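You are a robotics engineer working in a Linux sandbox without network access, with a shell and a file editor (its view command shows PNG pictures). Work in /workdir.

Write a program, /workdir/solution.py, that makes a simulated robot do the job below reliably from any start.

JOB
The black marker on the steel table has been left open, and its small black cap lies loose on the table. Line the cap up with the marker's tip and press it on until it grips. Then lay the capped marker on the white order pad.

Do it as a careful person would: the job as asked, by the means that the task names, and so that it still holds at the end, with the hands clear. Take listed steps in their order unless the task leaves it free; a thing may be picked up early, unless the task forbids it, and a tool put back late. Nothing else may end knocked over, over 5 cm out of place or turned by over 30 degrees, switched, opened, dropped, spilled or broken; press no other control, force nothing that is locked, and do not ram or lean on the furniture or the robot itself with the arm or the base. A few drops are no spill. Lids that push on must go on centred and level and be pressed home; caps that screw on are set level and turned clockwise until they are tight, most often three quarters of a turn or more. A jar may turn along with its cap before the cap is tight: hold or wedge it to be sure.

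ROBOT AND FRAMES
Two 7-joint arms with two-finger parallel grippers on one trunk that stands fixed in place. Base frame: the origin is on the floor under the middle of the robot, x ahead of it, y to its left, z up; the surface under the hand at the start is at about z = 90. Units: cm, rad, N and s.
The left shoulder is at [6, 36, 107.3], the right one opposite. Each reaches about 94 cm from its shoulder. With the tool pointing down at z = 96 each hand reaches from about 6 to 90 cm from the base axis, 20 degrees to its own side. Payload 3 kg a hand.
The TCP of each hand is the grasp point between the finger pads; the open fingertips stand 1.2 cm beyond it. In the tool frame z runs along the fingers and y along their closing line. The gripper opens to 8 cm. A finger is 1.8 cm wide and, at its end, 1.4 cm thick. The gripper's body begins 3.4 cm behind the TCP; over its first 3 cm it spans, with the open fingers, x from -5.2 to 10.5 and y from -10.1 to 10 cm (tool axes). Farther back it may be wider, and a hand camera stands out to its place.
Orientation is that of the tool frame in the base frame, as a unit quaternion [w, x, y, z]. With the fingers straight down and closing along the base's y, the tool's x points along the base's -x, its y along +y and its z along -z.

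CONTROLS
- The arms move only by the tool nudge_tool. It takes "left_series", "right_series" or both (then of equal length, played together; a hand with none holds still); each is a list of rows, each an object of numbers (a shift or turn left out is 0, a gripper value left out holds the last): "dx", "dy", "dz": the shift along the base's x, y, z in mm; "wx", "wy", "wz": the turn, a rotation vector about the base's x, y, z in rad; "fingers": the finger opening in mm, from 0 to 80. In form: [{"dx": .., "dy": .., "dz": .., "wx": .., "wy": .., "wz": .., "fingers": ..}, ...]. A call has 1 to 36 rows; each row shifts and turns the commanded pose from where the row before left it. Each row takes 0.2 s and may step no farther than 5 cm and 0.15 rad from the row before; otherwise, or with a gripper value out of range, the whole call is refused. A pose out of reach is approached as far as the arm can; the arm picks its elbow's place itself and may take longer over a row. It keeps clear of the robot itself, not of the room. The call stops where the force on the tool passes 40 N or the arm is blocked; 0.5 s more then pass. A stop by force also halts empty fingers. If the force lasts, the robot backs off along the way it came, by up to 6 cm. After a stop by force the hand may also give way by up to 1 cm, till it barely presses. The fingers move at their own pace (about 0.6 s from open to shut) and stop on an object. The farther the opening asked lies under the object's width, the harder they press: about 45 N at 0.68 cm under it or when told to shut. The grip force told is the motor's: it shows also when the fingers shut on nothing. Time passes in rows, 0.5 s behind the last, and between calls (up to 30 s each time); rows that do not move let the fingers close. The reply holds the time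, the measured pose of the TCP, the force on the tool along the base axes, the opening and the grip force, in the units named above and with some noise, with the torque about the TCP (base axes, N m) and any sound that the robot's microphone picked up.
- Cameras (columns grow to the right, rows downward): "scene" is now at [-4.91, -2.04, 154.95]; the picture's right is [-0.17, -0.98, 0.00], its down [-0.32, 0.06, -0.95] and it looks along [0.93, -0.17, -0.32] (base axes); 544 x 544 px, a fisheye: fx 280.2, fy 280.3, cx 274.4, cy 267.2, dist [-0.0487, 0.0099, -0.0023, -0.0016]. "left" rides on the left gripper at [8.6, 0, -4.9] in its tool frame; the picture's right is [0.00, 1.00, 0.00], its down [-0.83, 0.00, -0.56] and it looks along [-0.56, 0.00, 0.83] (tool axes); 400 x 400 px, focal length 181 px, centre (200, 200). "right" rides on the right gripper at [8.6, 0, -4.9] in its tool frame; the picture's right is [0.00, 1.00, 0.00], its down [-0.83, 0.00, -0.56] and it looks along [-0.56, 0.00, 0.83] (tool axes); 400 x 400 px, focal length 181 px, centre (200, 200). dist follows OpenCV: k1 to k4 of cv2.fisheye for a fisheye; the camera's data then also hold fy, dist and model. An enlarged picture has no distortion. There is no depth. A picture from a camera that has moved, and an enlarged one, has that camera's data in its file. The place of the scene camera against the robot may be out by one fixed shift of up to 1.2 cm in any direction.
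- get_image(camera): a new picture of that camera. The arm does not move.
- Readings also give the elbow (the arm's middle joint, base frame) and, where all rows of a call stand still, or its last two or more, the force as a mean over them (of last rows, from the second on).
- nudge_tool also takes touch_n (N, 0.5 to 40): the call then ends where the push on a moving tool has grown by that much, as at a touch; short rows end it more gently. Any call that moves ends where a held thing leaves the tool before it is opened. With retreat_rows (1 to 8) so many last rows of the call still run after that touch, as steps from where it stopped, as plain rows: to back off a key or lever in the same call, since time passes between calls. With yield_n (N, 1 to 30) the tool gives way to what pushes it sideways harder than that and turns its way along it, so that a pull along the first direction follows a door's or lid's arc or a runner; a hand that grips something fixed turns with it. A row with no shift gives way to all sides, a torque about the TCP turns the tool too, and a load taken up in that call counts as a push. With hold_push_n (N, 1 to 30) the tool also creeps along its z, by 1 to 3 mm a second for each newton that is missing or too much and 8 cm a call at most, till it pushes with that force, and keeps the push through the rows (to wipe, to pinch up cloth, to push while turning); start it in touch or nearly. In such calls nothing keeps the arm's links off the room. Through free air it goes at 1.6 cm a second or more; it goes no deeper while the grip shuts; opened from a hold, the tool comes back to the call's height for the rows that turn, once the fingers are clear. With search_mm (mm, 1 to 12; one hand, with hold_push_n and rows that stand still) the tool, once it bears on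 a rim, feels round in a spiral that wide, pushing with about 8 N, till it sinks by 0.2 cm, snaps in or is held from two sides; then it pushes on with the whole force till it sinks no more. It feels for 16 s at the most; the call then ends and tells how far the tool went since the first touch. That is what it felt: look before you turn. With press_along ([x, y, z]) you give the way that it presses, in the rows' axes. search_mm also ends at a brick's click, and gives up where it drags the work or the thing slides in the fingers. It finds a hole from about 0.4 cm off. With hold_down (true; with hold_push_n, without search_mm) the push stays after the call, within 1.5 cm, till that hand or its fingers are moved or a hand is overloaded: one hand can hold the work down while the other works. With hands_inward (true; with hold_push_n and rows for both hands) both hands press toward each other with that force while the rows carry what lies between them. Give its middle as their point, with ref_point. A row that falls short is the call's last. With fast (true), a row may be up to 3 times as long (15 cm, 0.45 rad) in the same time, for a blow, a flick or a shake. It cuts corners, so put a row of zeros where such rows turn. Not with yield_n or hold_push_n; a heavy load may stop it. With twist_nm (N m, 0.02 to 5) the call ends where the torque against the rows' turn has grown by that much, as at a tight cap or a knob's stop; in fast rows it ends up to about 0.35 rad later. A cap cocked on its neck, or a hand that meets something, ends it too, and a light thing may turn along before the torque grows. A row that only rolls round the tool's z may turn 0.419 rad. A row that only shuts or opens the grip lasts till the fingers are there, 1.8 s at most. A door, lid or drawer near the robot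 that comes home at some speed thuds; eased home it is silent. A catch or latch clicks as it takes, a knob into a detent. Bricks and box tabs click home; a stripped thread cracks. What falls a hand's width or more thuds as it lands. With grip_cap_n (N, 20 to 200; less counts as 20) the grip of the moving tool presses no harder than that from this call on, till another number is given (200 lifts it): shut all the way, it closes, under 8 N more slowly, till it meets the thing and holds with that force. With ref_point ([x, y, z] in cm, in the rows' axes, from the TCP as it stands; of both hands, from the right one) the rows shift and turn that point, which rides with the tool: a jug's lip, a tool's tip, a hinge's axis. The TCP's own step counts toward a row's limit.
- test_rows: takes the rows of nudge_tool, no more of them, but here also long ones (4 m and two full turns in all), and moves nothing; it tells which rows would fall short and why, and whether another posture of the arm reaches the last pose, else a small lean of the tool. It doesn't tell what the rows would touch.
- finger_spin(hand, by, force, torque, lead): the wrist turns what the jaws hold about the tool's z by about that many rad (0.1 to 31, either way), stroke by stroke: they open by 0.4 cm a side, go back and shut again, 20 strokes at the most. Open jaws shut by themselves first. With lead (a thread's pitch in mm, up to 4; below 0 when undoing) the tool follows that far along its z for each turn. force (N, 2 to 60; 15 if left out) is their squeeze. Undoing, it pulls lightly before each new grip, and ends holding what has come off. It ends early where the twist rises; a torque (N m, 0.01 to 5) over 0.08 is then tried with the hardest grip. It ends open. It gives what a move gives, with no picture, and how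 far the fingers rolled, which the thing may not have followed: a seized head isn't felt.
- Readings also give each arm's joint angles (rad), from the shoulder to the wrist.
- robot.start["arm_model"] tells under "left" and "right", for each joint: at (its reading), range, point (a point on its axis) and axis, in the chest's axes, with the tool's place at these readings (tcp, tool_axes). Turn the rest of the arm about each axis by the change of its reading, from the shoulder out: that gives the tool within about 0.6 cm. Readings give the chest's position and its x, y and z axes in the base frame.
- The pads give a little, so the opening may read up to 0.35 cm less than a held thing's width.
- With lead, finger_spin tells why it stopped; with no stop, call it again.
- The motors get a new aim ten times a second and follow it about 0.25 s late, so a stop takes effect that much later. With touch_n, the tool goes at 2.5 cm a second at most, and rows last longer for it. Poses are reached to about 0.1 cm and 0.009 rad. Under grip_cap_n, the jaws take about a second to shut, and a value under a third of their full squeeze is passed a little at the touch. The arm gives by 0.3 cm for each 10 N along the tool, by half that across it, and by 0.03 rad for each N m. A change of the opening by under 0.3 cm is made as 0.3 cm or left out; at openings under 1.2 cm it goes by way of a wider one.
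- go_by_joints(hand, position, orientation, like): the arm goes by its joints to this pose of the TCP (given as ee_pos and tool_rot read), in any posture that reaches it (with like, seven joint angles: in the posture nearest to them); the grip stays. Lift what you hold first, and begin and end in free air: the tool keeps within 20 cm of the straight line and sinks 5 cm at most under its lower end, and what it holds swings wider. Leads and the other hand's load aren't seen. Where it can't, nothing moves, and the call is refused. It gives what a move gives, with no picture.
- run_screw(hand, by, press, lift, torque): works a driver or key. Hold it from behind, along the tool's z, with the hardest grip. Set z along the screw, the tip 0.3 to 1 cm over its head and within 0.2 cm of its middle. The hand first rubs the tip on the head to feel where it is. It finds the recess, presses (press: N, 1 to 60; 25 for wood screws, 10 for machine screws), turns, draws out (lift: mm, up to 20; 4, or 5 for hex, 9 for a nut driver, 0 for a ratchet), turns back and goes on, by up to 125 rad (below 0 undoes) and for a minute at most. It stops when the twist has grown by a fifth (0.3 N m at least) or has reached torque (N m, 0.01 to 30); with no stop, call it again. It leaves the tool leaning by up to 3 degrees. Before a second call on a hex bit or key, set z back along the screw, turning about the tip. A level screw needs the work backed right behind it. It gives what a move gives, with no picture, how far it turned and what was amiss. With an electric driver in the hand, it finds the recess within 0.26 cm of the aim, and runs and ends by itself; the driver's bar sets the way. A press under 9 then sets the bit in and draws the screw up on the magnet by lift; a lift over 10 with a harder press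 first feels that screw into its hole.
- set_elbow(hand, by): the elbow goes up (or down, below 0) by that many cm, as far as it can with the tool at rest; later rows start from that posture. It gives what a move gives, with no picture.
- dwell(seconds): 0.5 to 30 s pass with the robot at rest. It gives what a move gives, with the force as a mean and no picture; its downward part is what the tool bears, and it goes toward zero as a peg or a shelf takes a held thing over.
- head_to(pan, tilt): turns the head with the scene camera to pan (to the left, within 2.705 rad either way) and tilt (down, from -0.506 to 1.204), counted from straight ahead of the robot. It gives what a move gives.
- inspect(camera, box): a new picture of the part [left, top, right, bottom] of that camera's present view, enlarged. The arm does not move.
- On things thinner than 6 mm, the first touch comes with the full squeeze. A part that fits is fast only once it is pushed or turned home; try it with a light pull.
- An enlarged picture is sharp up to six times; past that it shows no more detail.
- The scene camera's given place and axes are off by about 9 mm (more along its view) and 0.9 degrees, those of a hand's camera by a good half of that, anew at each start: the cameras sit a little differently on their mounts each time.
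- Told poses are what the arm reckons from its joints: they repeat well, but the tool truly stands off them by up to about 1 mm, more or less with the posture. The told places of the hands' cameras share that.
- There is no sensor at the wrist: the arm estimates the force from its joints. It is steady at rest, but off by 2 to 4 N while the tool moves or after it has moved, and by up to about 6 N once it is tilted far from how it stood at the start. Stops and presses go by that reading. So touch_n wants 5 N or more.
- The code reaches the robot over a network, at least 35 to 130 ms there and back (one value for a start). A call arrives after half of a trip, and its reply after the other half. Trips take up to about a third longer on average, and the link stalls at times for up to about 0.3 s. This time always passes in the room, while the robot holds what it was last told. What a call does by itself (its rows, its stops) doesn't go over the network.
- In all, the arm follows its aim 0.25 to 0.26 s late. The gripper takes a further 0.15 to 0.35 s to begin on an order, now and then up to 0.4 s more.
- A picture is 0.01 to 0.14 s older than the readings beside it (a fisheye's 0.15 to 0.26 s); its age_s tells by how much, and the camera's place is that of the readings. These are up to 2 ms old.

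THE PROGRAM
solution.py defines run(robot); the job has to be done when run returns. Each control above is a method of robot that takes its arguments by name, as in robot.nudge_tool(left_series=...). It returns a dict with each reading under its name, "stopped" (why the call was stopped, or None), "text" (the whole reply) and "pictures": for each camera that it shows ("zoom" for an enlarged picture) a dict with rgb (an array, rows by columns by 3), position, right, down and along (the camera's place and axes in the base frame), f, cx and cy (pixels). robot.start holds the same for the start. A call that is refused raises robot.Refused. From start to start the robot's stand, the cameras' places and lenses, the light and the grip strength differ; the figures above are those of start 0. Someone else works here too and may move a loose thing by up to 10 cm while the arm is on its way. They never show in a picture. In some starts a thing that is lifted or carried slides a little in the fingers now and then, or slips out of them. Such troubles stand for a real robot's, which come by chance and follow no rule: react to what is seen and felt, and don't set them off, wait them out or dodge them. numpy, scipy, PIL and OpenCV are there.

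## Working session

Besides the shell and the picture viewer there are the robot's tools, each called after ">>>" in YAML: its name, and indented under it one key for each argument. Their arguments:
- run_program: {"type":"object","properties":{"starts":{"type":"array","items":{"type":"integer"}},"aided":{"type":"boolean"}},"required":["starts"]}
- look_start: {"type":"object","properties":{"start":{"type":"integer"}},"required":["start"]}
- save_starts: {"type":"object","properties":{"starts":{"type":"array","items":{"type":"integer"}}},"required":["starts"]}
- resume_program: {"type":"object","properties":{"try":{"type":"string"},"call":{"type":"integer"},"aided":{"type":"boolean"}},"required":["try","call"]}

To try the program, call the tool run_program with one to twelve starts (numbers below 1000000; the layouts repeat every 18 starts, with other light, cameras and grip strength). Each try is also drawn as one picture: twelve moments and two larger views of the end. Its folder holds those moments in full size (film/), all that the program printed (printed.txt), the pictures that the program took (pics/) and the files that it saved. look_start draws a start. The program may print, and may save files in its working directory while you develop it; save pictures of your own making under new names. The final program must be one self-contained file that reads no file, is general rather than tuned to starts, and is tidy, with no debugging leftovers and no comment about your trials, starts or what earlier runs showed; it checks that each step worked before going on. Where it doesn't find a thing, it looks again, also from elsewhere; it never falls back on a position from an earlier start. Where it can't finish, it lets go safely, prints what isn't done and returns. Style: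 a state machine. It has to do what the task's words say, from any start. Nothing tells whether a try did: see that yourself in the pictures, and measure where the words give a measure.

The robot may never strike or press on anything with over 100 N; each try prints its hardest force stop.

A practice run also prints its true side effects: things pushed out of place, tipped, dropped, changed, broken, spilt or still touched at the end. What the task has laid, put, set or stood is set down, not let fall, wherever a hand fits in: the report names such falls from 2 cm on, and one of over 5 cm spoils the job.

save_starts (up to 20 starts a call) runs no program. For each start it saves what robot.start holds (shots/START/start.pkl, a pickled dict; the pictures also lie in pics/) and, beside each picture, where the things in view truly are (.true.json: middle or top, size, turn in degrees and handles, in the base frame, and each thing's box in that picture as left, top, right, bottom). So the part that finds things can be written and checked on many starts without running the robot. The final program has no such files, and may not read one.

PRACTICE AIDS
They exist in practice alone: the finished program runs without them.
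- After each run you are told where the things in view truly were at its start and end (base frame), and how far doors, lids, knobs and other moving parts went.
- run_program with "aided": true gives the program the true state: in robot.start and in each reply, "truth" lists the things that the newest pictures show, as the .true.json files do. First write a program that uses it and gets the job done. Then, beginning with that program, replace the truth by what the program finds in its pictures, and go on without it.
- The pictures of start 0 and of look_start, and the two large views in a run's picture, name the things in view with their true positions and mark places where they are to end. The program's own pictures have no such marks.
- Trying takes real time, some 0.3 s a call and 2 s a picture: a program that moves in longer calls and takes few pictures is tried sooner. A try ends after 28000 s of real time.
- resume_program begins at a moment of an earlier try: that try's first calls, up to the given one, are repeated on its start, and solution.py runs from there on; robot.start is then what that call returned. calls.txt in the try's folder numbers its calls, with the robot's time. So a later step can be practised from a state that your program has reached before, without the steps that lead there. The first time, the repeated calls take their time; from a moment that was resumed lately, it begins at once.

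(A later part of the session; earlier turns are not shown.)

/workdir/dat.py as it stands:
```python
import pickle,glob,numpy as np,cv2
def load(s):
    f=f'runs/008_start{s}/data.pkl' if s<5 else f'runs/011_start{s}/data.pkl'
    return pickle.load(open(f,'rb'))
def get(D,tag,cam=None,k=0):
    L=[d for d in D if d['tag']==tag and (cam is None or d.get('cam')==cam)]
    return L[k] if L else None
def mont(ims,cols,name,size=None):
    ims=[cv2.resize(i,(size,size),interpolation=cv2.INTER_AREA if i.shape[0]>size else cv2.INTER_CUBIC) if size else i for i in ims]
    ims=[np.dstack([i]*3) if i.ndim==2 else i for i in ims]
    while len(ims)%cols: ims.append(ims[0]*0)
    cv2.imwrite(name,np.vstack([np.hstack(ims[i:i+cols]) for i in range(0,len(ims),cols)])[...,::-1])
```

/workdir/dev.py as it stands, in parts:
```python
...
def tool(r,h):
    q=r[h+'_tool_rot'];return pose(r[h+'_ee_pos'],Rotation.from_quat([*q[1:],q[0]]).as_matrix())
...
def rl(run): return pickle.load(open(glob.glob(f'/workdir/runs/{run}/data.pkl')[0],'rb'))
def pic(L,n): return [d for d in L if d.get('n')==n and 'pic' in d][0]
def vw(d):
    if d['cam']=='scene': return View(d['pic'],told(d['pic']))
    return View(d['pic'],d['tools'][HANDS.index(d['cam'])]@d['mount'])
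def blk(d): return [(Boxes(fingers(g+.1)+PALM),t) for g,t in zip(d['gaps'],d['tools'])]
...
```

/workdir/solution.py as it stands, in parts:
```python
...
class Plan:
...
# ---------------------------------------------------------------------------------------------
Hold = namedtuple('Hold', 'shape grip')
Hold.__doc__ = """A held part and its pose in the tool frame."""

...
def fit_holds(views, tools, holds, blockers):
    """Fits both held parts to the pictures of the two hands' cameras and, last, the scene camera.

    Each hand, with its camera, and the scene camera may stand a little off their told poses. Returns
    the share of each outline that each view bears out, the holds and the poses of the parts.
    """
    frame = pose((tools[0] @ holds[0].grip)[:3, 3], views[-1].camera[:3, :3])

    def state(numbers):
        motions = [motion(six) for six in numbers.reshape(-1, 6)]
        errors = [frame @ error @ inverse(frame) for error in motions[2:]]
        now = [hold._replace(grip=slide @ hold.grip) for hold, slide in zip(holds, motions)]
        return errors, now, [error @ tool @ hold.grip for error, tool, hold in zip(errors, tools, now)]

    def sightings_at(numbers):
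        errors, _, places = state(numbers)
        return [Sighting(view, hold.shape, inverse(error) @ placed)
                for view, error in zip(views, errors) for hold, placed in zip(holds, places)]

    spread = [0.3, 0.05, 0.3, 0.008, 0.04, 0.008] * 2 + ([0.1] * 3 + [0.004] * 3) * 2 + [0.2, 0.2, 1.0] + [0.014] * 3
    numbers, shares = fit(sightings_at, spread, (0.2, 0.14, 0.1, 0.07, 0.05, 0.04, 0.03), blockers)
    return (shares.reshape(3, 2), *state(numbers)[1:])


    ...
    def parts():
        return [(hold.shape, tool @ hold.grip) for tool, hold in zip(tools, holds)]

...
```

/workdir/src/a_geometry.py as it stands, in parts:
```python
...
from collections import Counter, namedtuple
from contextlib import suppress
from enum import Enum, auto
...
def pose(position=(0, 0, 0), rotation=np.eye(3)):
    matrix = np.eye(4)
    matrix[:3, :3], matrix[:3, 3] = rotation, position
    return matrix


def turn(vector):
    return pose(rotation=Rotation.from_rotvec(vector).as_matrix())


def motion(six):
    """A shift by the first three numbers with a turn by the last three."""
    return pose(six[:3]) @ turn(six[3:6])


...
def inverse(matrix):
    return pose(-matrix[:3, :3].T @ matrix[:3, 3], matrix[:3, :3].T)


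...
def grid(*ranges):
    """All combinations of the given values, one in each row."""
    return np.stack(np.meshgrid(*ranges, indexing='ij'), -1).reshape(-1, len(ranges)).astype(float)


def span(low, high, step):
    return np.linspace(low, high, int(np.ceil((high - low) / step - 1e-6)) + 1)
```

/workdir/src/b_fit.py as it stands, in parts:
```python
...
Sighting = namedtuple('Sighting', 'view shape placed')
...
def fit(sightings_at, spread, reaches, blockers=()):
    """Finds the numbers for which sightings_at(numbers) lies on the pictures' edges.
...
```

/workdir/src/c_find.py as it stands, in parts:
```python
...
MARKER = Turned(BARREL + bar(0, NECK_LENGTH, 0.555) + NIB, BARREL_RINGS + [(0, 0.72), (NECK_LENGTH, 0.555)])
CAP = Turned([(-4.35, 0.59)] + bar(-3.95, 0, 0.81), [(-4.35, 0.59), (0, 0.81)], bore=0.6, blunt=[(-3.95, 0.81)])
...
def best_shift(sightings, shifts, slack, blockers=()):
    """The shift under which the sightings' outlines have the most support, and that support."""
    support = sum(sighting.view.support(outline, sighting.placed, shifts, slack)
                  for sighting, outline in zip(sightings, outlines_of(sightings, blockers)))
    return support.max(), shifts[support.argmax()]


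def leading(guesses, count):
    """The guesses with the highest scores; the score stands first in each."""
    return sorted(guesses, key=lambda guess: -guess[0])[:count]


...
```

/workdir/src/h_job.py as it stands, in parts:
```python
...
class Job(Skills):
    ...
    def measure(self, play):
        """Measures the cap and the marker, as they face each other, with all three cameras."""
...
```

```bash
cd /workdir && ls runs | tail -20; ls runs/015_start2; grep -v '^$' runs/015_start2/printed.txt | grep -v REACH | cut -c1-260 | head -90
```

```text
011_start14
011_start15
011_start16
011_start5
011_start6
011_start7
011_start8
011_start9
012_start12
012_start5
012_start6
012_start7
013_start2
014_start2
015_start2
015_start3
016_start14
016_start4
016_start7
016_start9
calls.txt
data.pkl
film
film.png
pics
printed.txt
solution.py
  [6 #6] camera_error 0.75 (0.6s)
  [6 #8] camera_error 0.79 (0.4s)
  [6 #8] prepare ==> SURVEY (1.1s)
  [6 #9] find_pad pad [66.14 11.67 90.87] 24 sh 0.95 (0.6s)
  [6 #10] find_parts MARKER [69.5  -9.61 91.24] 12 sh 0.95 | MARKER [ 89.26 -27.59  91.63] 30 sh 0.54 | MARKER [ 53.47 -17.29  90.29] 93 sh 0.52 (2.7s)
  [6 #11] find_parts MARKER [69.67 -9.52 90.68] 12 sh 0.71 | MARKER [ 61.73 -19.23  90.87] 18 sh 0.30 | MARKER [ 70.73 -17.63  91.15] 171 sh 0.20 (2.6s)
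  [6 #12] find_parts MARKER [ 89.77 -38.05  88.04] 119 sh 0.52 | MARKER [100.08 -20.24  89.91] -9 sh 0.44 | MARKER [ 96.02 -22.6   91.64] 160 sh 0.31 (2.2s)
  [6 #13] find_parts MARKER [ 53.51 -18.76  90.49] -89 sh 0.46 | MARKER [ 59.17 -25.88  89.74] -65 sh 0.14 | MARKER [ 60.65 -12.06  90.66] -105 sh 0.07 (1.3s)
  [6 #14] find_parts MARKER [69.75 12.51 90.02] -66 sh 0.62 | MARKER [70.51 16.04 88.66] 114 sh 0.57 | MARKER [64.1   8.12 90.35] 23 sh 0.23 (2.1s)
  [6 #15] find_parts CAP [62.3  -6.1  92.28] stand sh 1.00 | CAP [ 63.81 -23.32  92.4 ] stand sh 0.99 | CAP [ 59.23 -25.5   93.27] stand sh 0.95 (1.9s)
  [6 #16] find_parts CAP [62.29 -6.07 92.11] stand sh 0.87 | CAP [63.26 -5.14 90.79] -135 sh 0.29 (0.4s)
  room front 53.8 74330
  [31 #31] survey ==> TAKE_CAP (23.1s)
  [42 #33] travel right [ 46. -33. 120.] r[0. 0. 0.] (0.0s)
  [48 #37] travel left [59.79 -6.06 98.8 ] r[0. 0. 0.] (0.0s)
  [48 #37] hover left cost 0.0 [62.29 -6.06 93.3 ] r[0. 0. 0.] open 4.0 usable True clear 1.3 (0.1s)
  [48 #38] look_closely CAP [62.06 -5.94 92.11] stand sh 0.98 TRUE ker[69.3, -9.5, 90.7]-78.0/90 cap[62.1, -6.0, 92.1]-90.0/0 (0.1s)
  [49 #41] travel left [59.57 -5.95 98.8 ] r[0. 0. 0.] (0.0s)
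  [49 #41] hover left cost 0.0 [62.07 -5.95 93.3 ] r[0. 0. 0.] open 4.0 usable True clear 1.4 (0.0s)
  [52 #43] look_closely CAP [62.11 -6.01 92.14] stand sh 0.99 TRUE ker[60.1, -10.7, 90.8]-78.0/90 cap[62.1, -6.0, 92.1]-90.0/0 (0.1s)
  [56 #45] pick_up left gap 1.74 F 35.1 grip [0.02 0.   3.43] [0. 0. 1.] (0.3s)
  [56 #45] take_cap ==> TAKE_MARKER (0.3s)
  [58 #49] travel left [58.8  15.48 98.  ] r[0. 0. 0.] (0.0s)
  [64 #54] travel right [ 61.46 -11.29  96.9 ] r[ 0.  0. 12.] (0.0s)
  [64 #54] hover right cost 14.1 [ 63.9  -10.76  91.4 ] r[ 0.  0. 12.] open 4.0 usable False clear 1.0 (0.3s)
  [64 #55] look_closely MARKER [67.16 -8.9  90.15] 16 sh 0.15 TRUE ker[60.1, -10.7, 90.8]-78.0/90 cap[58.9, 15.5, 96.8]-90.0/0 (0.3s)
  [66 #58] travel right [ 65.67  -9.52 114.  ] r[0. 0. 0.] (0.0s)
  [66 #59] find_parts MARKER [ 60.34 -10.75  90.62] 12 sh 0.90 | MARKER [ 93.04 -26.76  90.69] -162 sh 0.60 | MARKER [ 73.16 -18.36  86.74] 171 sh 0.54 (3.0s)
  [66 #60] find_parts MARKER [ 60.37 -10.76  90.61] 12 sh 0.83 | MARKER [ 63.77 -18.67  91.02] -158 sh 0.37 | MARKER [66.47 -5.94 90.93] -138 sh 0.05 (1.9s)
  [74 #63] travel right [ 56.85 -11.52  96.9 ] r[ 0.  0. 12.] (0.0s)
  [74 #63] hover right cost 0.2 [ 59.29 -10.99  91.4 ] r[ 0.  0. 12.] open 4.0 usable True clear 1.1 (0.1s)
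  [74 #64] look_closely MARKER [ 60.3  -10.67  90.75] 12 sh 0.79 TRUE ker[60.1, -10.7, 90.8]-78.0/90 cap[58.9, 15.5, 96.8]-90.0/0 (0.3s)
  [76 #67] travel right [ 56.78 -11.43  96.9 ] r[ 0.  0. 12.] (0.0s)
  [76 #67] hover right cost 0.2 [ 59.23 -10.91  91.4 ] r[ 0.  0. 12.] open 4.0 usable True clear 1.2 (0.1s)
  [79 #69] look_closely MARKER [ 60.23 -10.75  90.82] 12 sh 0.76 TRUE ker[60.1, -10.7, 90.8]-78.0/90 cap[58.9, 15.5, 96.8]-90.0/0 (0.3s)
  [83 #71] pick_up right gap 1.35 F 34.4 grip [-4.52  0.    0.66] [-1.  0. -0.] (6.1s)
  [83 #71] take_marker ==> LINE_UP (6.2s)
  [87 #81] travel right [ 61.8  -10.87  97.68] r[ 20. -20.  88.] (0.0s)
  [90 #83] travel left [ 61.83   4.74 104.29] r[-65.  -0.   0.] (0.0s)
  [92 #87] measure_holds sh [0.89 0.35 0.79 0.51 0.94 0.35] mouth [0.09 0.58 3.7 ] ang [ 0.1 -6.8] cap [ 0.01 -0.01  3.33] [0. 0. 1.] mk [-5.05 -0.02  0.71] [-0.99  0.01  0.12] (6.8s)
  [102 #91] measure_holds sh [0.89 0.74 0.91 0.81 0.92 0.81] mouth [ 0.02 -0.59  5.39] ang [-0.1  6.1] cap [ 0.04 -0.    3.29] [-0.  0.  1.] mk [-4.18 -0.01  0.51] [-1.   -0.    0.01] (7.1s)
  [112 #95] measure_holds sh [0.91 0.38 0.75 0.6  0.94 0.38] mouth [-0.15  0.51  4.02] ang [ 1.1 -6.7] cap [-0.01 -0.01  3.34] [ 0. -0.  1.] mk [-4.71  0.01  0.7 ] [-0.99  0.01  0.12] (6.8s)
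  [121 #99] measure_holds sh [0.89 0.72 0.95 0.8  0.95 0.8 ] mouth [ 0.12 -0.52  4.98] ang [-1.2  6.8] cap [ 0.03 -0.01  3.3 ] [-0.  0.  1.] mk [-4.12 -0.01  0.49] [-1.   -0.    0.01] (6.3s)
LINE_UP: the parts do not stay in line
  [132 #101] recover ==> LINE_UP (0.0s)
  [137 #113] travel left [58.8  13.07 98.  ] r[0. 0. 0.] (0.0s)
  [138 #115] travel right [ 61.79 -10.42  97.65] r[ 20. -20.  88.] (0.0s)
  [141 #117] travel left [ 61.85   4.63 104.23] r[-65.   0.  -0.] (0.0s)
  [143 #121] measure_holds sh [0.89 0.35 0.77 0.59 0.88 0.45] mouth [0.03 0.7  3.93] ang [ 1.1 -6.4] cap [-0.01 -0.01  3.36] [0. 0. 1.] mk [-4.41  0.01  0.65] [-0.99  0.01  0.11] (7.0s)
  [152 #125] measure_holds sh [0.91 0.67 0.92 0.84 0.91 0.76] mouth [ 0.05 -0.55  4.65] ang [-1.3  6.5] cap [ 0.04 -0.    3.31] [-0.  0.  1.] mk [-4.14 -0.01  0.5 ] [-1.   -0.    0.01] (6.7s)
  [162 #129] measure_holds sh [0.96 0.76 0.78 0.79 0.91 0.78] mouth [-0.05  0.01  4.63] ang [0.7 0.2] cap [ 0.03 -0.01  3.33] [0.01 0.   1.  ] mk [-4.26 -0.    0.54] [-1. -0.  0.] (7.1s)
  [170 #130] line_up ==> PRESS (21.4s)
  [183 #141] measure_holds sh [0.82 0.69 0.79 0.87 0.9  0.74] mouth [-0.04 -0.07  2.18] ang [-0.3 -0. ] cap [ 0.03 -0.01  3.34] [0.01 0.   1.  ] mk [-4.12 -0.01  0.49] [-1.   -0.    0.01] (3.3s)
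  [194 #146] push_cap 0.00 F 0.5 rel [-0.03  0.04  2.1 ] (0.0s)
  [195 #147] push_cap 0.85 F 0.6 rel [0.   0.02 1.29] (0.0s)
  [198 #148] call ['left_series'] stopped=None heard=snap (0.0s)
  [198 #148] push_cap 2.40 F 10.9 rel [-0.03 -0.03  0.07] (0.0s)
  [200 #149] push_cap 0.40 F 14.1 rel [-0.07 -0.05  0.06] (0.0s)
  [202 #150] push_cap 0.40 F 19.3 rel [-0.13 -0.06  0.06] (0.0s)
  [204 #151] push_cap -1.15 F 9.2 rel [-0.11 -0.01  0.07] (0.0s)
  [205 #152] push_cap -0.48 F 3.9 rel [-0.08 -0.03  0.05] (0.0s)
  [206 #153] push_cap -0.13 F 3.2 rel [-0.09 -0.02  0.05] (0.0s)
  [206 #153] press ==> RELEASE (3.5s)
  [210 #155] release ==> LAY_DOWN (0.0s)
  [214 #158] travel right [ 61.8  -13.33  98.  ] r[0. 0. 0.] (0.1s)
  [217 #161] travel left [ 62.14  11.67 114.  ] r[0. 0. 0.] (0.0s)
  [217 #162] find_pad pad [65.79 11.9  90.77] 24 sh 0.96 (0.6s)
  [221 #164] travel left [ 46.  33. 120.] r[0. 0. 0.] (0.0s)
  [229 #172] travel right [63.66 11.81 96.02] r[ -0.  -0. -14.] (0.1s)
  [233 #174] call ['right_series'] stopped=stopped in row 6 (right hand): the force on the tool changed by as much as was asked; the commanded pose now lies on the row's line, as far along as the tool got heard=None (0.0s)
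  [236 #176] let_go right CAPPED [65.01 11.53 91.74] -15 sh 1.00 (0.0s)
  [236 #176] lay_down ==> CHECK (1.4s)
  [240 #179] travel left [ 46.  33. 120.] r[0. 0. 0.] (0.0s)
  [242 #182] travel right [ 61.01  11.53 114.  ] r[0. 0. 0.] (0.0s)
  [242 #183] find_parts CAPPED [65.41 11.45 91.58] -15 sh 0.71 | MARKER [79.66 24.49 90.92] 57 sh 0.41 | CAPPED [79.75  6.98 90.82] -10 sh 0.36 (6.1s)
  [242 #184] find_parts CAPPED [65.46 11.5  91.49] 166 sh 0.63 | MARKER [79.53 24.2  90.96] -123 sh 0.51 | CAPPED [81.11 15.81 89.98] 160 sh 0.25 (6.1s)
  [242 #185] find_parts MARKER [79.19 24.19 91.48] 59 sh 0.35 | CAPPED [80.79 34.06 92.28] -140 sh 0.34 | CAPPED [80.34 24.87 90.41] 58 sh 0.31 (6.1s)
  [242 #186] find_parts MARKER [68.28 10.85 90.97] 165 sh 0.46 | CAPPED [80.75  6.82 91.21] -10 sh 0.30 | CAPPED [70.88  9.02 91.36] 165 sh 0.27 (6.0s)
  [242 #187] find_parts MARKER [68.41 10.84 90.8 ] 166 sh 0.40 | CAPPED [81.01  6.79 90.82] 170 sh 0.30 | MARKER [76.02  7.71 92.24] -12 sh 0.27 (6.2s)
  [275 #190] travel right [ 55.01   3.53 119.  ] r[0. 0. 0.] (0.0s)
  [275 #191] find_parts CAPPED [65.28 11.42 91.83] -14 sh 0.77 | CAPPED [92.18 -6.33 92.52] 177 sh 0.53 | CAPPED [89.28 -5.94 93.69] -4 sh 0.52 (6.1s)
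  [275 #192] find_parts CAPPED [65.29 11.45 91.9 ] -14 sh 0.74 | MARKER [82.06 15.78 91.29] 159 sh 0.37 | CAPPED [61.45 16.13 89.84] -155 sh 0.25 (6.0s)
  [275 #193] find_parts MARKER [92.47  0.09 90.26] 176 sh 0.51 | CAPPED [89.66 -5.73 94.64] 177 sh 0.39 | MARKER [98.81 -6.87 91.34] -4 sh 0.29 (6.1s)
  [275 #194] find_parts CAPPED [89.6  -5.71 94.7 ] 177 sh 0.37 | MARKER [99.13 -6.3  91.95] 176 sh 0.37 | CAPPED [93.43 -6.18 93.5 ] 177 sh 0.35 (6.2s)
  [275 #195] find_parts CAPPED [67.56 11.17 91.31] 166 sh 0.48 | MARKER [80.24 25.58 90.6 ] -124 sh 0.40 | CAPPED [87.09 12.6  91.48] 149 sh 0.30 (5.9s)
  [307 #197] travel left [ 46.  33. 120.] r[0. 0. 0.] (0.0s)
  [309 #200] travel right [ 61.79  11.9  114.  ] r[0. 0. 0.] (0.0s)
  [309 #201] find_pad pad [66.19 11.84 90.82] 24 sh 0.96 (0.5s)
  [314 #203] travel right [ 46. -33. 120.] r[0. 0. 0.] (0.1s)
The capped marker lies on the order pad.
```

View /workdir/start0/pics/000_scene.png

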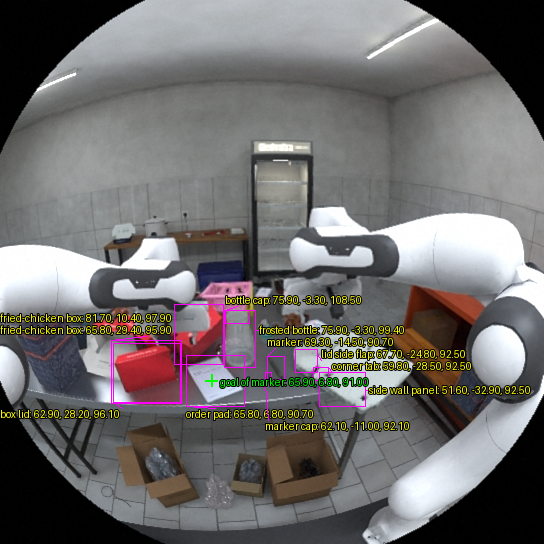

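```bash
cd /workdir && cat > src/d_held.py <<'EOF'
# ---------------------------------------------------------------------------------------------
# Measuring how the parts sit in the hands
# ---------------------------------------------------------------------------------------------
Hold = namedtuple('Hold', 'shape grip')
Hold.__doc__ = """A held part and its pose in the tool frame."""


def likely_grips(views, tool, hold, blockers, play):
    """Roughly where a held part may sit: between the pads it can slide, by up to play cm, and pivot.

    Gives the two likeliest grips and then the likeliest one without a pivot.
    """
    along, slack = hold.grip[:3, 2], max(0.04, play / 20)
    steps = grid(span(-play, play, slack), span(-0.2, 0.2, 0.1), span(-play / 2, play / 2, slack))
    shifts = steps @ np.array([along, Y, np.cross(along, Y)]) @ tool[:3, :3].T

    def guess(pivot):
        grip = turn(pivot * Y) @ hold.grip
        sightings = [Sighting(view, hold.shape, tool @ grip) for view in views]
        support, shift = best_shift(sightings, shifts, slack, blockers)
        return support - 0.3 * abs(pivot) / hold.shape.length, pose(shift @ tool[:3, :3]) @ grip

    guesses = [guess(pivot) for pivot in span(-0.25 * play, 0.25 * play, 0.25 / hold.shape.length)]
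    scores = np.array([score for score, _ in guesses])
    peaks = [guesses[k] for k in np.flatnonzero(scores == ndimage.maximum_filter1d(scores, 3))]
    return [grip for _, grip in leading(peaks, 2) + [guess(0.0)]]


def registered(view, parts, blockers):
    """The view with its camera shifted sideways so that parts whose poses are known lie on their pictures."""
    view = copy(view)
    for radius, slack in ((4.5, 0.15), (0.5, 0.04)):
        shifts = grid(*[span(-radius, radius, slack)] * 2) @ view.camera[:3, :2].T
        shift = best_shift([Sighting(view, *part) for part in parts], shifts, slack, blockers)[1]
        view.camera = pose(-shift) @ view.camera
    return view


Measure = namedtuple('Measure', 'shares holds places views')
Measure.__doc__ = """The share of each outline that each view bears out, the holds, and the poses of the parts."""


def fit_holds(views, tools, holds, blockers):
    """Fits both held parts to the pictures of the two hands' cameras and, last, the scene camera.

    Each hand, with its camera, and the scene camera may stand a little off their told poses.
    """
    frame = pose((tools[0] @ holds[0].grip)[:3, 3], views[-1].camera[:3, :3])

    def state(numbers):
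        motions = [motion(six) for six in numbers.reshape(-1, 6)]
        errors = [frame @ error @ inverse(frame) for error in motions[2:]]
        now = [hold._replace(grip=slide @ hold.grip) for hold, slide in zip(holds, motions)]
        return errors, now, [error @ tool @ hold.grip for error, tool, hold in zip(errors, tools, now)]

    def sightings_at(numbers):
        errors, _, places = state(numbers)
        return [Sighting(view, hold.shape, inverse(error) @ placed)
                for view, error in zip(views, errors) for hold, placed in zip(holds, places)]

    spread = [0.3, 0.05, 0.3, 0.008, 0.04, 0.008] * 2 + ([0.1] * 3 + [0.004] * 3) * 2 + [0.2, 0.2, 1.0] + [0.014] * 3
    numbers, shares = fit(sightings_at, spread, (0.2, 0.14, 0.1, 0.07, 0.05, 0.04, 0.03), blockers)
    return Measure(shares.reshape(3, 2), *state(numbers)[1:], views)


def measure_holds(views, tools, holds, blockers, play):
    """Where the cap and the marker sit in the hands: the best fit from several starts, first of the marker."""
    def best(measures):
        return max(measures, key=lambda measure: np.sqrt(measure.shares).sum())

    def with_marker(grip):
        scene = registered(views[2], [(CAP, tools[0] @ cap.grip), (MARKER, tools[1] @ grip)], blockers)
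        return fit_holds([*views[:2], scene], tools, [cap, Hold(MARKER, grip)], blockers)

    cap, marker = holds
    grips = likely_grips(views[:2], tools[1], marker, blockers + [(CAP, tools[0] @ cap.grip)], play)
    first = best(map(with_marker, grips + [marker.grip]))
    marker = first.holds[1]
    grips = likely_grips(first.views, tools[0], cap, blockers + [(MARKER, tools[1] @ marker.grip)], play / 2)
    grips = [pose(shift) @ grips[0] for shift in grid([-0.18, 0, 0.18], [0], [-0.2, 0, 0.2])] + grips[1:]
    return best([first] + [fit_holds(first.views, tools, [Hold(CAP, grip), marker], blockers) for grip in grips])
EOF
sed -i 's/^from contextlib import suppress/from contextlib import suppress\nfrom copy import copy/' src/a_geometry.py
cat > t_meas.py <<'EOF'
import sys,time
from dev import *
for run in sys.argv[1:]:
  L=rl(run)
  for m in [d for d in L if 'measure' in d]:
    n=m['n']; ds=[pic(L,k) for k in (n-2,n-1,n)]
    views=[vw(d) for d in ds]; t0=time.time()
    r=measure_holds(views,ds[0]['tools'],[Hold(CAP,m['measure'][0]),Hold(MARKER,m['measure'][1])],blk(ds[0]),m['play'])
    C,K=r.places; rel=inverse(K)@C
    print(run,n,f'sh {r[0].ravel()} mouth {rel[:3,3]} ang {np.degrees(rel[:2,2]).round(1)} cap {r[1][0].grip[:3,3]} {r[1][0].grip[:3,2]} mk {r[1][1].grip[:3,3]} {r[1][1].grip[:3,2]} {time.time()-t0:.1f}s')
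EOF
python t_meas.py 015_start2; cat t_held.py
```

```text
015_start2 87 sh [0.88 0.68 0.86 0.83 0.92 0.79] mouth [ 0.13 -0.03  4.71] ang [-0.3 -0.1] cap [ 0.04 -0.    3.3 ] [0.01 0.   1.  ] mk [-4.13 -0.02  0.5 ] [-1.   -0.    0.01] 7.4s
015_start2 91 sh [0.89 0.74 0.92 0.81 0.93 0.8 ] mouth [ 0.03 -0.59  5.4 ] ang [0.2 6.1] cap [ 0.05 -0.    3.29] [0. 0. 1.] mk [-4.13 -0.02  0.5 ] [-1.   -0.    0.01] 7.2s
015_start2 95 sh [0.89 0.78 0.85 0.83 0.93 0.77] mouth [-0.07 -0.1   4.58] ang [-0.   0.2] cap [ 0.02 -0.01  3.32] [0. 0. 1.] mk [-4.2  -0.01  0.52] [-1.   -0.    0.01] 7.0s
015_start2 99 sh [0.9  0.72 0.93 0.84 0.95 0.8 ] mouth [ 0.12 -0.51  4.98] ang [-0.9  6.9] cap [ 0.04 -0.01  3.3 ] [0.01 0.   1.  ] mk [-4.11 -0.01  0.49] [-1.   -0.    0.01] 6.9s
015_start2 121 sh [0.89 0.64 0.85 0.73 0.9  0.91] mouth [0.11 0.16 4.22] ang [0.3 0.2] cap [ 0.03 -0.01  3.34] [0.01 0.   1.  ] mk [-4.18 -0.01  0.52] [-1.   -0.    0.01] 6.8s
015_start2 125 sh [0.91 0.67 0.89 0.84 0.91 0.76] mouth [ 0.06 -0.55  4.65] ang [-1.1  6.5] cap [ 0.05 -0.    3.31] [-0.  0.  1.] mk [-4.14 -0.01  0.5 ] [-1.   -0.    0.01] 6.9s
015_start2 129 sh [0.96 0.77 0.81 0.75 0.91 0.9 ] mouth [-0.06  0.01  4.63] ang [0.7 0.2] cap [ 0.02 -0.01  3.33] [0.01 0.   1.  ] mk [-4.2  -0.01  0.52] [-1.   -0.    0.01] 6.8s
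015_start2 141 sh [0.81 0.72 0.8  0.84 0.9  0.74] mouth [-0.04 -0.07  2.18] ang [-0.3 -0. ] cap [ 0.03 -0.01  3.34] [0.01 0.   1.  ] mk [-4.08 -0.01  0.48] [-1.   -0.    0.01] 4.1s
from dev import *
import time,sys
CAL=pickle.load(open('cal.pkl','rb'));ims=[]
a,e=np.radians(90),np.radians(25);d=np.array([0,np.cos(e),np.sin(e)]);up=np.array([0,-np.sin(e),np.cos(e)]);side=np.cross(up,d);M=np.array([d,up,side])
for s in range(1,17):
    D=load(s)
    if get(D,'midL') is None: continue
    mi=get(D,'markin',k=-1);gg=-(inverse(tool(mi['r'],'right'))@np.r_[mi['truth']['marker']['centre'],1])[0]
    holds=[Hold(CAP,pose([0,0,3.3])),Hold(MARKER,aimed([-gg+MARKER.middle,0,.65],-X,Z))]
    for tag,play in (('pre',1.5),('mid',0.4)):
        ds=[get(D,tag+c) for c in 'LRS'];T=[tool(ds[0]['r'],h) for h in ('left','right')]
        V=[View(x['pic'],t@CAL[s,h]) for x,t,h in zip(ds,T,('left','right'))]+[View(ds[2]['pic'],told(ds[2]['pic']))]
        bl=[(Boxes(fingers(w)+[[(-2.6,2.6),(-10,10),(-10,-3.6)]]),t) for w,t in zip((1.75,1.55),T)];t0=time.time()
        sh,holds,(C,K),S=measure_holds(V,T,holds,bl,play)
        neck=moved(K,1.8*Z);off=neck-C[:3,3];off-=K[:3,2]*(off@K[:3,2])
        tr={**ds[0]['truth'],**ds[1]['truth']}
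        print(s,tag,sh.ravel(),'gap %.2f'%((C[:3,3]-K[:3,3])@K[:3,2]),'off',(M@off)[1:],'ang',np.degrees(M@(C[:3,2]+K[:3,2]))[1:].round(1),'kdir',np.degrees(M@K[:3,2])[1:].round(1),'err',M@(moved(K,MARKER.middle*Z)-tr['marker']['centre']),M@(moved(C,CAP.middle*Z)-tr['marker cap']['centre']),round(time.time()-t0,1))
        if str(s) in sys.argv: ims+=draw(S,bl)
    P=[x for x in D if x['tag']=='poke']
    if P: 
        O=[(0,0)]+[(r*np.cos(t),r*np.sin(t)) for r,n in ((.09,6),(.18,12),(.27,18)) for t in np.arange(n)*2*np.pi/n]
        print('    pokes',len(P),np.array(O[len(P)-1]),round(P[-1]['F'],1))
if ims: mont(ims,3,'/tmp/a.png',560)
```

```bash
cd /workdir && sed -i 's/aimed(\[-gg+MARKER.middle,0,.65\],-X,Z)/aimed([-gg+MARKER.middle,0,.65],-X,Y)/' t_held.py && sed -i 's/Hold(CAP,pose(\[0,0,3.3\]))/Hold(CAP,aimed([0,0,3.3],Z,Y))/' t_held.py && timeout 560 python t_held.py 2>&1 | cut -c1-200
```

```text
1 pre [0.88 0.83 0.23 0.72 0.89 0.77] gap 4.29 off [-0.09 -0.15] ang [-0.3 -0.5] kdir [-0.3 -0.2] err [-0.12  0.09 -0.03] [-0.09  0.1   0.  ] 7.4
1 mid [0.81 0.84 0.76 0.73 0.85 0.74] gap 2.26 off [-0.09 -0.1 ] ang [0.1 0.1] kdir [-0.1  0. ] err [-0.12  0.12 -0.09] [-0.07  0.08  0.01] 3.8
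2 pre [0.91 0.67 0.38 0.8  0.79 0.81] gap 4.28 off [0.13 0.12] ang [0.1 3.1] kdir [0.1 0.1] err [-0.05  0.08  0.11] [-0.08  0.05 -0.1 ] 6.8
2 mid [0.77 0.72 0.6  0.72 0.68 0.86] gap 2.20 off [ 0.07 -0.09] ang [0.2 3.8] kdir [0.2 0.3] err [-0.05  0.12  0.04] [-0.01  0.05  0.03] 3.4
3 pre [0.92 0.35 0.87 0.68 0.92 0.89] gap 4.43 off [-0.03 -0.13] ang [-1.7 -1.1] kdir [-2.  -0.1] err [-0.1   0.14  0.04] [ 0.01 -0.02  0.2 ] 6.9
3 mid [0.8  0.87 0.9  0.7  0.89 0.88] gap 2.17 off [-0.07 -0.12] ang [ 0.6 -0.1] kdir [-0.5  0.2] err [-0.04  0.05  0.09] [-0.04  0.    0.23] 3.3
4 pre [0.7  0.81 0.94 0.73 0.9  0.77] gap 4.42 off [ 0.09 -0.17] ang [-0.  -0.6] kdir [-0.1  0.1] err [ 0.1   0.12 -0.03] [0.08 0.05 0.08] 6.9
4 mid [0.73 0.81 0.75 0.76 0.86 0.76] gap 2.09 off [ 0.04 -0.05] ang [ 0.1 -0.4] kdir [-0.   0.2] err [ 0.05  0.11 -0.08] [0.02 0.11 0.01] 3.6
5 pre [0.86 0.83 0.93 0.75 0.9  0.86] gap 4.38 off [ 0.09 -0.12] ang [ 0.  -0.1] kdir [-0.3 -0.5] err [0.   0.12 0.06] [-0.07  0.02  0.1 ] 6.6
5 mid [0.74 0.8  0.87 0.68 0.74 0.86] gap 2.03 off [-0.03 -0.12] ang [-0.  -1.1] kdir [-0.3 -0.8] err [0.02 0.11 0.05] [-0.11  0.07  0.11] 3.4
    pokes 1 [0 0] -2.2
6 pre [0.94 0.81 0.76 0.58 0.91 0.85] gap 4.43 off [ 0.03 -0.11] ang [-0.3  0.2] kdir [-0.3  0. ] err [ 0.13  0.06 -0.05] [0.03 0.07 0.06] 7.3
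6 mid [0.83 0.86 0.82 0.68 0.86 0.85] gap 2.06 off [-0.05 -0.14] ang [-0.2 -0. ] kdir [-0.4 -0.5] err [ 0.05  0.11 -0.05] [-0.05  0.09  0.02] 4.0
    pokes 6 [-0.05 -0.08] -1.3
7 pre [0.94 0.8  0.78 0.74 0.89 0.79] gap 4.35 off [-0.06  0.01] ang [-0.4  0. ] kdir [-0.2 -0.2] err [-0.06  0.07 -0.12] [-0.15  0.16 -0.07] 7.7
7 mid [0.87 0.75 0.79 0.82 0.9  0.82] gap 2.22 off [-0.06 -0.12] ang [-0.7  0. ] kdir [-0.3 -0.5] err [-0.1   0.1  -0.09] [-0.13  0.16 -0.04] 4.0
    pokes 6 [-0.05 -0.08] 0.2
8 pre [0.8  0.86 0.78 0.19 0.78 0.78] gap 4.02 off [-0.98  0.03] ang [-4.6 -1. ] kdir [-4.7 -0.6] err [0.12 0.17 0.09] [-0.01  0.13  0.  ] 7.2
8 mid [0.7  0.78 0.77 0.79 0.83 0.85] gap 3.08 off [-0.62 -0.05] ang [-5.1  1.8] kdir [-5.3 -0.8] err [ 0.06  0.11 -0.02] [ 0.03  0.11 -0.05] 3.9
    pokes 18 [ 0.09 -0.16] 0.1
10 pre [0.82 0.83 0.88 0.78 0.83 0.9 ] gap 4.29 off [-0.69 -0.43] ang [-3.3  3. ] kdir [-3.7 -0.4] err [0.01 0.09 0.07] [-0.02  0.05 -0.09] 7.6
10 mid [0.72 0.82 0.73 0.68 0.76 0.88] gap 2.10 off [-0.22  0.02] ang [-3.2  3.5] kdir [-3.7  0.3] err [0.12 0.13 0.05] [0.1  0.04 0.03] 4.3
    pokes 13 [-0.16  0.09] -1.7
11 pre [0.78 0.8  0.39 0.6  0.92 0.84] gap 4.31 off [-0.01 -0.25] ang [-0.3  0.5] kdir [-0.7 -0.3] err [ 0.03  0.07 -0.  ] [0.11 0.01 0.07] 6.8
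11 mid [0.9  0.81 0.48 0.64 0.86 0.84] gap 2.28 off [-0.08 -0.08] ang [-0.1  0.5] kdir [-0.4 -0.2] err [ 0.05  0.03 -0.04] [0.07 0.06 0.  ] 3.6
    pokes 1 [0 0] 0.1
12 pre [0.9  0.83 0.85 0.82 0.87 0.85] gap 4.46 off [-0.01 -0.14] ang [0.3 0.3] kdir [-0.3 -0.3] err [-0.02  0.1  -0.01] [-0.05 -0.02  0.07] 6.8
12 mid [0.78 0.73 0.85 0.81 0.9  0.8 ] gap 2.11 off [ 0.04 -0.08] ang [ 0.2 -0.7] kdir [-0.2 -0.2] err [-0.05  0.08 -0.06] [-0.07  0.07  0.03] 3.9
    pokes 2 [0.09 0.  ] -1.1
15 pre [0.85 0.79 0.85 0.83 0.8  0.78] gap 4.13 off [-2.2  -0.18] ang [-10.7   4.5] kdir [-11.2  -0.1] err [0.05 0.12 0.01] [-0.01  0.11 -0.01] 7.5
15 mid [0.76 0.77 0.67 0.79 0.77 0.81] gap 2.08 off [-1.09 -0.19] ang [-10.7   4.1] kdir [-11.1  -0.1] err [-0.05  0.15  0.01] [-0.03  0.13 -0.06] 3.7
    pokes 11 [0.   0.18] -2.5
16 pre [0.92 0.85 0.75 0.71 0.87 0.83] gap 4.33 off [-0.97 -0.06] ang [-3.8  4.1] kdir [-4.5  0.1] err [-0.01  0.14  0.05] [-0.07  0.06 -0.02] 6.8
16 mid [0.74 0.85 0.8  0.69 0.84 0.84] gap 3.09 off [-0.6   0.05] ang [-4.5  2.2] kdir [-5.1 -0. ] err [-0.03  0.1  -0.04] [-0.06  0.09  0.02] 3.6
    pokes 14 [-0.18  0.  ] 0.4
```

```bash
cd /workdir && cat t_sc2.py; echo ------; cat t_sc3.py; ls -la /tmp/*.pkl; for r in 016_start4 016_start7; do grep -v '^$' runs/$r/printed.txt | grep -v REACH | cut -c1-220 | head -12; done
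```

```text
from dev import *
import sys,collections
R,I=pickle.load(open('/tmp/lab.pkl','rb'));SH={'M':MARKER,'C':CAP,'D':CAPPED}
for r in R:
    mid=moved(r['placed'],SH[r['s']].middle*Z)
    if r['key'][0]=='015_start3' and r['s']=='C' and np.linalg.norm(mid[:2]-[62.1,-11])<2.5: r['lab']='X'
    if r['key'][0]=='015_start3' and r['s']=='M' and np.linalg.norm(mid[:2]-[69.3,-14.5])<7: r['lab']='X'
    if r['key'][0]==13 and r['s']=='M': r['lab']={'T':'R','R':'T'}.get(r['lab'],r['lab'])
    if r['s']=='C' and not tru(I[r['key']],'marker') and str(r['key'][0])[:3] in ('015','016') and r['lab']=='F': r['lab']='G'
R=[r for r in R if r['lab'] in 'TLR' or (r['lab']!='X' and (r['share']>.5 or r['share']==0))]
R=sorted(R,key=lambda r:str(r['key']));part=int(sys.argv[1]);R=R[:len(R)//2] if part==0 else R[len(R)//2:]
last=None
for r in R:
    if r['key']!=last: d=I[r['key']];V=vw(d);B=blk(d);last=r['key']
    f=Found(SH[r['s']],r['placed'],likeness(Sighting(V,SH[r['s']],r['placed']),B));r['s0']=f.share
    if f.share>.55 or r['lab'] in 'TL': f=polished(V,f,B)
    r['sc'],r['p2']=f.share,f.placed
    if r['s']=='C' and r['lab'] in 'LR': r['bore']=shows_bore(V,f);r['ang']=unit(moved(inverse(f.placed),V.eye)-CAP.middle*Z)[2]
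pickle.dump(R,open(f'/tmp/sc{part}.pkl','wb'))
------
from dev import *
R=pickle.load(open('/tmp/sc0.pkl','rb'))+pickle.load(open('/tmp/sc1.pkl','rb'));I=pickle.load(open('/tmp/lab.pkl','rb'))[1];SH={'M':MARKER,'C':CAP,'D':CAPPED};ims=[]
for s,lab in ('MT','MR','MW','MF','DT','DR','DW','DF','CT','CL','CR','CW','CF','CG'):
  for wide in (0,1):
    L=sorted([r for r in R if r['s']==s and r['lab']==lab and (r['ppc']<9)==wide],key=lambda r:r['sc'])
    if not L: continue
    print(s,lab,'wide' if wide else 'zoom',len(L),np.percentile([r['sc'] for r in L],[0,5,20,50,90,99,100]))
    if not wide and s+lab in ('MT','CF','CT','CG','CL'):
        for r in (L[:6] if s+lab=='MT' else L[:3] if lab in 'TL' else L[::-1][:6]):
            d=I[r['key']];im=draw([Sighting(vw(d),SH[r['s']],r['p2'])],blk(d),k=1)[0];cv2.putText(im,f"{s}{lab} {r['sc']:.2f} {r['key']}",(3,20),0,.6,(255,0,0),2);ims.append(im)
print([(round(r['ang'],2),round(float(r['bore']),2)) for r in R if r['lab']=='L'])
mont(ims,6,'/tmp/a.png',280)
-rw-r--r-- 1 agent agent   1386357 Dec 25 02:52 /tmp/feat.pkl
-rw-r--r-- 1 agent agent 196967668 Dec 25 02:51 /tmp/lab.pkl
-rw-r--r-- 1 agent agent    320653 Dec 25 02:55 /tmp/sc0.pkl
-rw-r--r-- 1 agent agent    331237 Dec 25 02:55 /tmp/sc1.pkl
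-rw-r--r-- 1 agent agent    737003 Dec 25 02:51 /tmp/set0.pkl
-rw-r--r-- 1 agent agent    726411 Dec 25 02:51 /tmp/set1.pkl
  [5 #6] camera_error 0.89 (0.5s)
  [5 #8] camera_error 0.81 (0.4s)
  [5 #8] prepare ==> SURVEY (1.0s)
  [5 #9] find_parts MARKER [112.08  16.91  91.24] -18 sh 0.70 | MARKER [105.71  25.25  89.98] 180 sh 0.67 | MARKER [104.36  34.71  91.83] -170 sh 0.67 (2.5s)
  [5 #12] find_parts CAP [88.5  32.41 92.42] stand sh 0.81 | CAP [97.03 38.18 90.62] 25 sh 0.80 | CAP [107.73  25.26  90.28] -1 sh 0.76 (3.2s)
  [5 #19] find_parts MARKER [74.01 -9.26 91.82] 12 sh 0.92 | MARKER [ 93.5  -27.21  91.34] 34 sh 0.55 | MARKER [ 75.41 -17.03  90.43] 171 sh 0.54 (2.3s)
  [5 #22] find_parts CAP [ 77.88 -17.4   90.46] -9 sh 0.83 | CAP [ 69.81 -10.3   91.01] 13 sh 0.81 | CAP [ 63.37 -21.55  89.71] -143 sh 0.79 (2.9s)
{'name': 'marker cap', 'centre': [68.8, -4.3, 90.8], 'size': [1.8, 2.0, 4.3], 'yaw': -57.0, 'tilt': 90, 'foot_top_z': [89.6, 92.0]}
  [5 #6] camera_error 0.91 (0.5s)
  [5 #8] camera_error 0.79 (0.4s)
  [5 #8] prepare ==> SURVEY (1.1s)
  [5 #9] find_parts MARKER [105.36  25.4   89.09] 180 sh 0.67 | MARKER [104.05  34.89  91.28] -169 sh 0.64 | MARKER [97.77 40.31 91.38] 52 sh 0.39 (2.6s)
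  [5 #12] find_parts CAP [107.78  25.34  90.  ] 1 sh 0.82 | CAP [97.04 38.33 90.57] 26 sh 0.78 | CAP [88.64 32.56 92.27] stand sh 0.78 (3.3s)
  [5 #19] find_parts MARKER [74.15 -9.24 91.69] 12 sh 0.92 | MARKER [ 75.81 -17.21  89.7 ] 171 sh 0.58 | MARKER [ 93.22 -27.01  91.91] 33 sh 0.57 (2.4s)
  [5 #22] find_parts CAP [ 77.93 -17.39  90.46] -9 sh 0.89 | CAP [ 91.4  -35.04  89.92] -61 sh 0.84 | CAP [ 63.42 -21.5   89.49] -148 sh 0.83 (2.8s)
{'name': 'marker cap', 'centre': [67.9, -4.0, 90.8], 'size': [1.8, 2.0, 4.3], 'yaw': -22.0, 'tilt': 90, 'foot_top_z': [89.6, 92.0]}
```

```bash
cd /workdir && python t_sc3.py 2>&1 | cut -c1-400
```

```text
M T zoom 68 [0.4  0.53 0.73 0.84 0.94 0.95 0.96]
M T wide 8 [0.85 0.85 0.87 0.89 0.91 0.92 0.92]
M R zoom 13 [0.29 0.3  0.33 0.47 0.6  0.63 0.63]
M W zoom 72 [0.01 0.06 0.27 0.57 0.66 0.71 0.74]
M W wide 14 [0.6  0.6  0.62 0.64 0.7  0.71 0.71]
M F zoom 50 [0.   0.01 0.04 0.07 0.53 0.69 0.74]
M F wide 99 [0.01 0.04 0.14 0.52 0.7  0.74 0.75]
D T zoom 13 [0.69 0.71 0.74 0.79 0.86 0.92 0.92]
D T wide 1 [0.78 0.78 0.78 0.78 0.78 0.78 0.78]
D R zoom 13 [0.66 0.68 0.71 0.76 0.8  0.82 0.82]
D R wide 1 [0.73 0.73 0.73 0.73 0.73 0.73 0.73]
D F zoom 1 [0.39 0.39 0.39 0.39 0.39 0.39 0.39]
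C T zoom 46 [0.79 0.85 0.92 0.94 0.98 1.   1.  ]
C T wide 6 [0.87 0.88 0.93 0.94 0.95 0.96 0.96]
C L zoom 14 [0.68 0.7  0.73 0.82 0.9  0.93 0.93]
C R zoom 12 [0.7  0.72 0.75 0.81 0.88 0.92 0.93]
C W zoom 36 [0.09 0.35 0.38 0.42 0.53 0.75 0.78]
C W wide 3 [0.45 0.45 0.45 0.46 0.48 0.48 0.48]
C F zoom 692 [0.   0.   0.06 0.4  0.66 0.76 0.85]
C F wide 975 [0.   0.12 0.31 0.5  0.76 0.88 0.91]
[(np.float64(0.26), 0.8), (np.float64(0.24), 0.56), (np.float64(0.25), 0.31), (np.float64(0.49), 0.5), (np.float64(0.45), 0.42), (np.float64(0.59), 0.3), (np.float64(0.27), 0.82), (np.float64(0.24), 0.53), (np.float64(0.41), 0.37), (np.float64(0.24), 0.35), (np.float64(0.48), 0.47), (np.float64(0.47), 0.37), (np.float64(0.53), 0.31), (np.float64(0.61), 0.24)]
```

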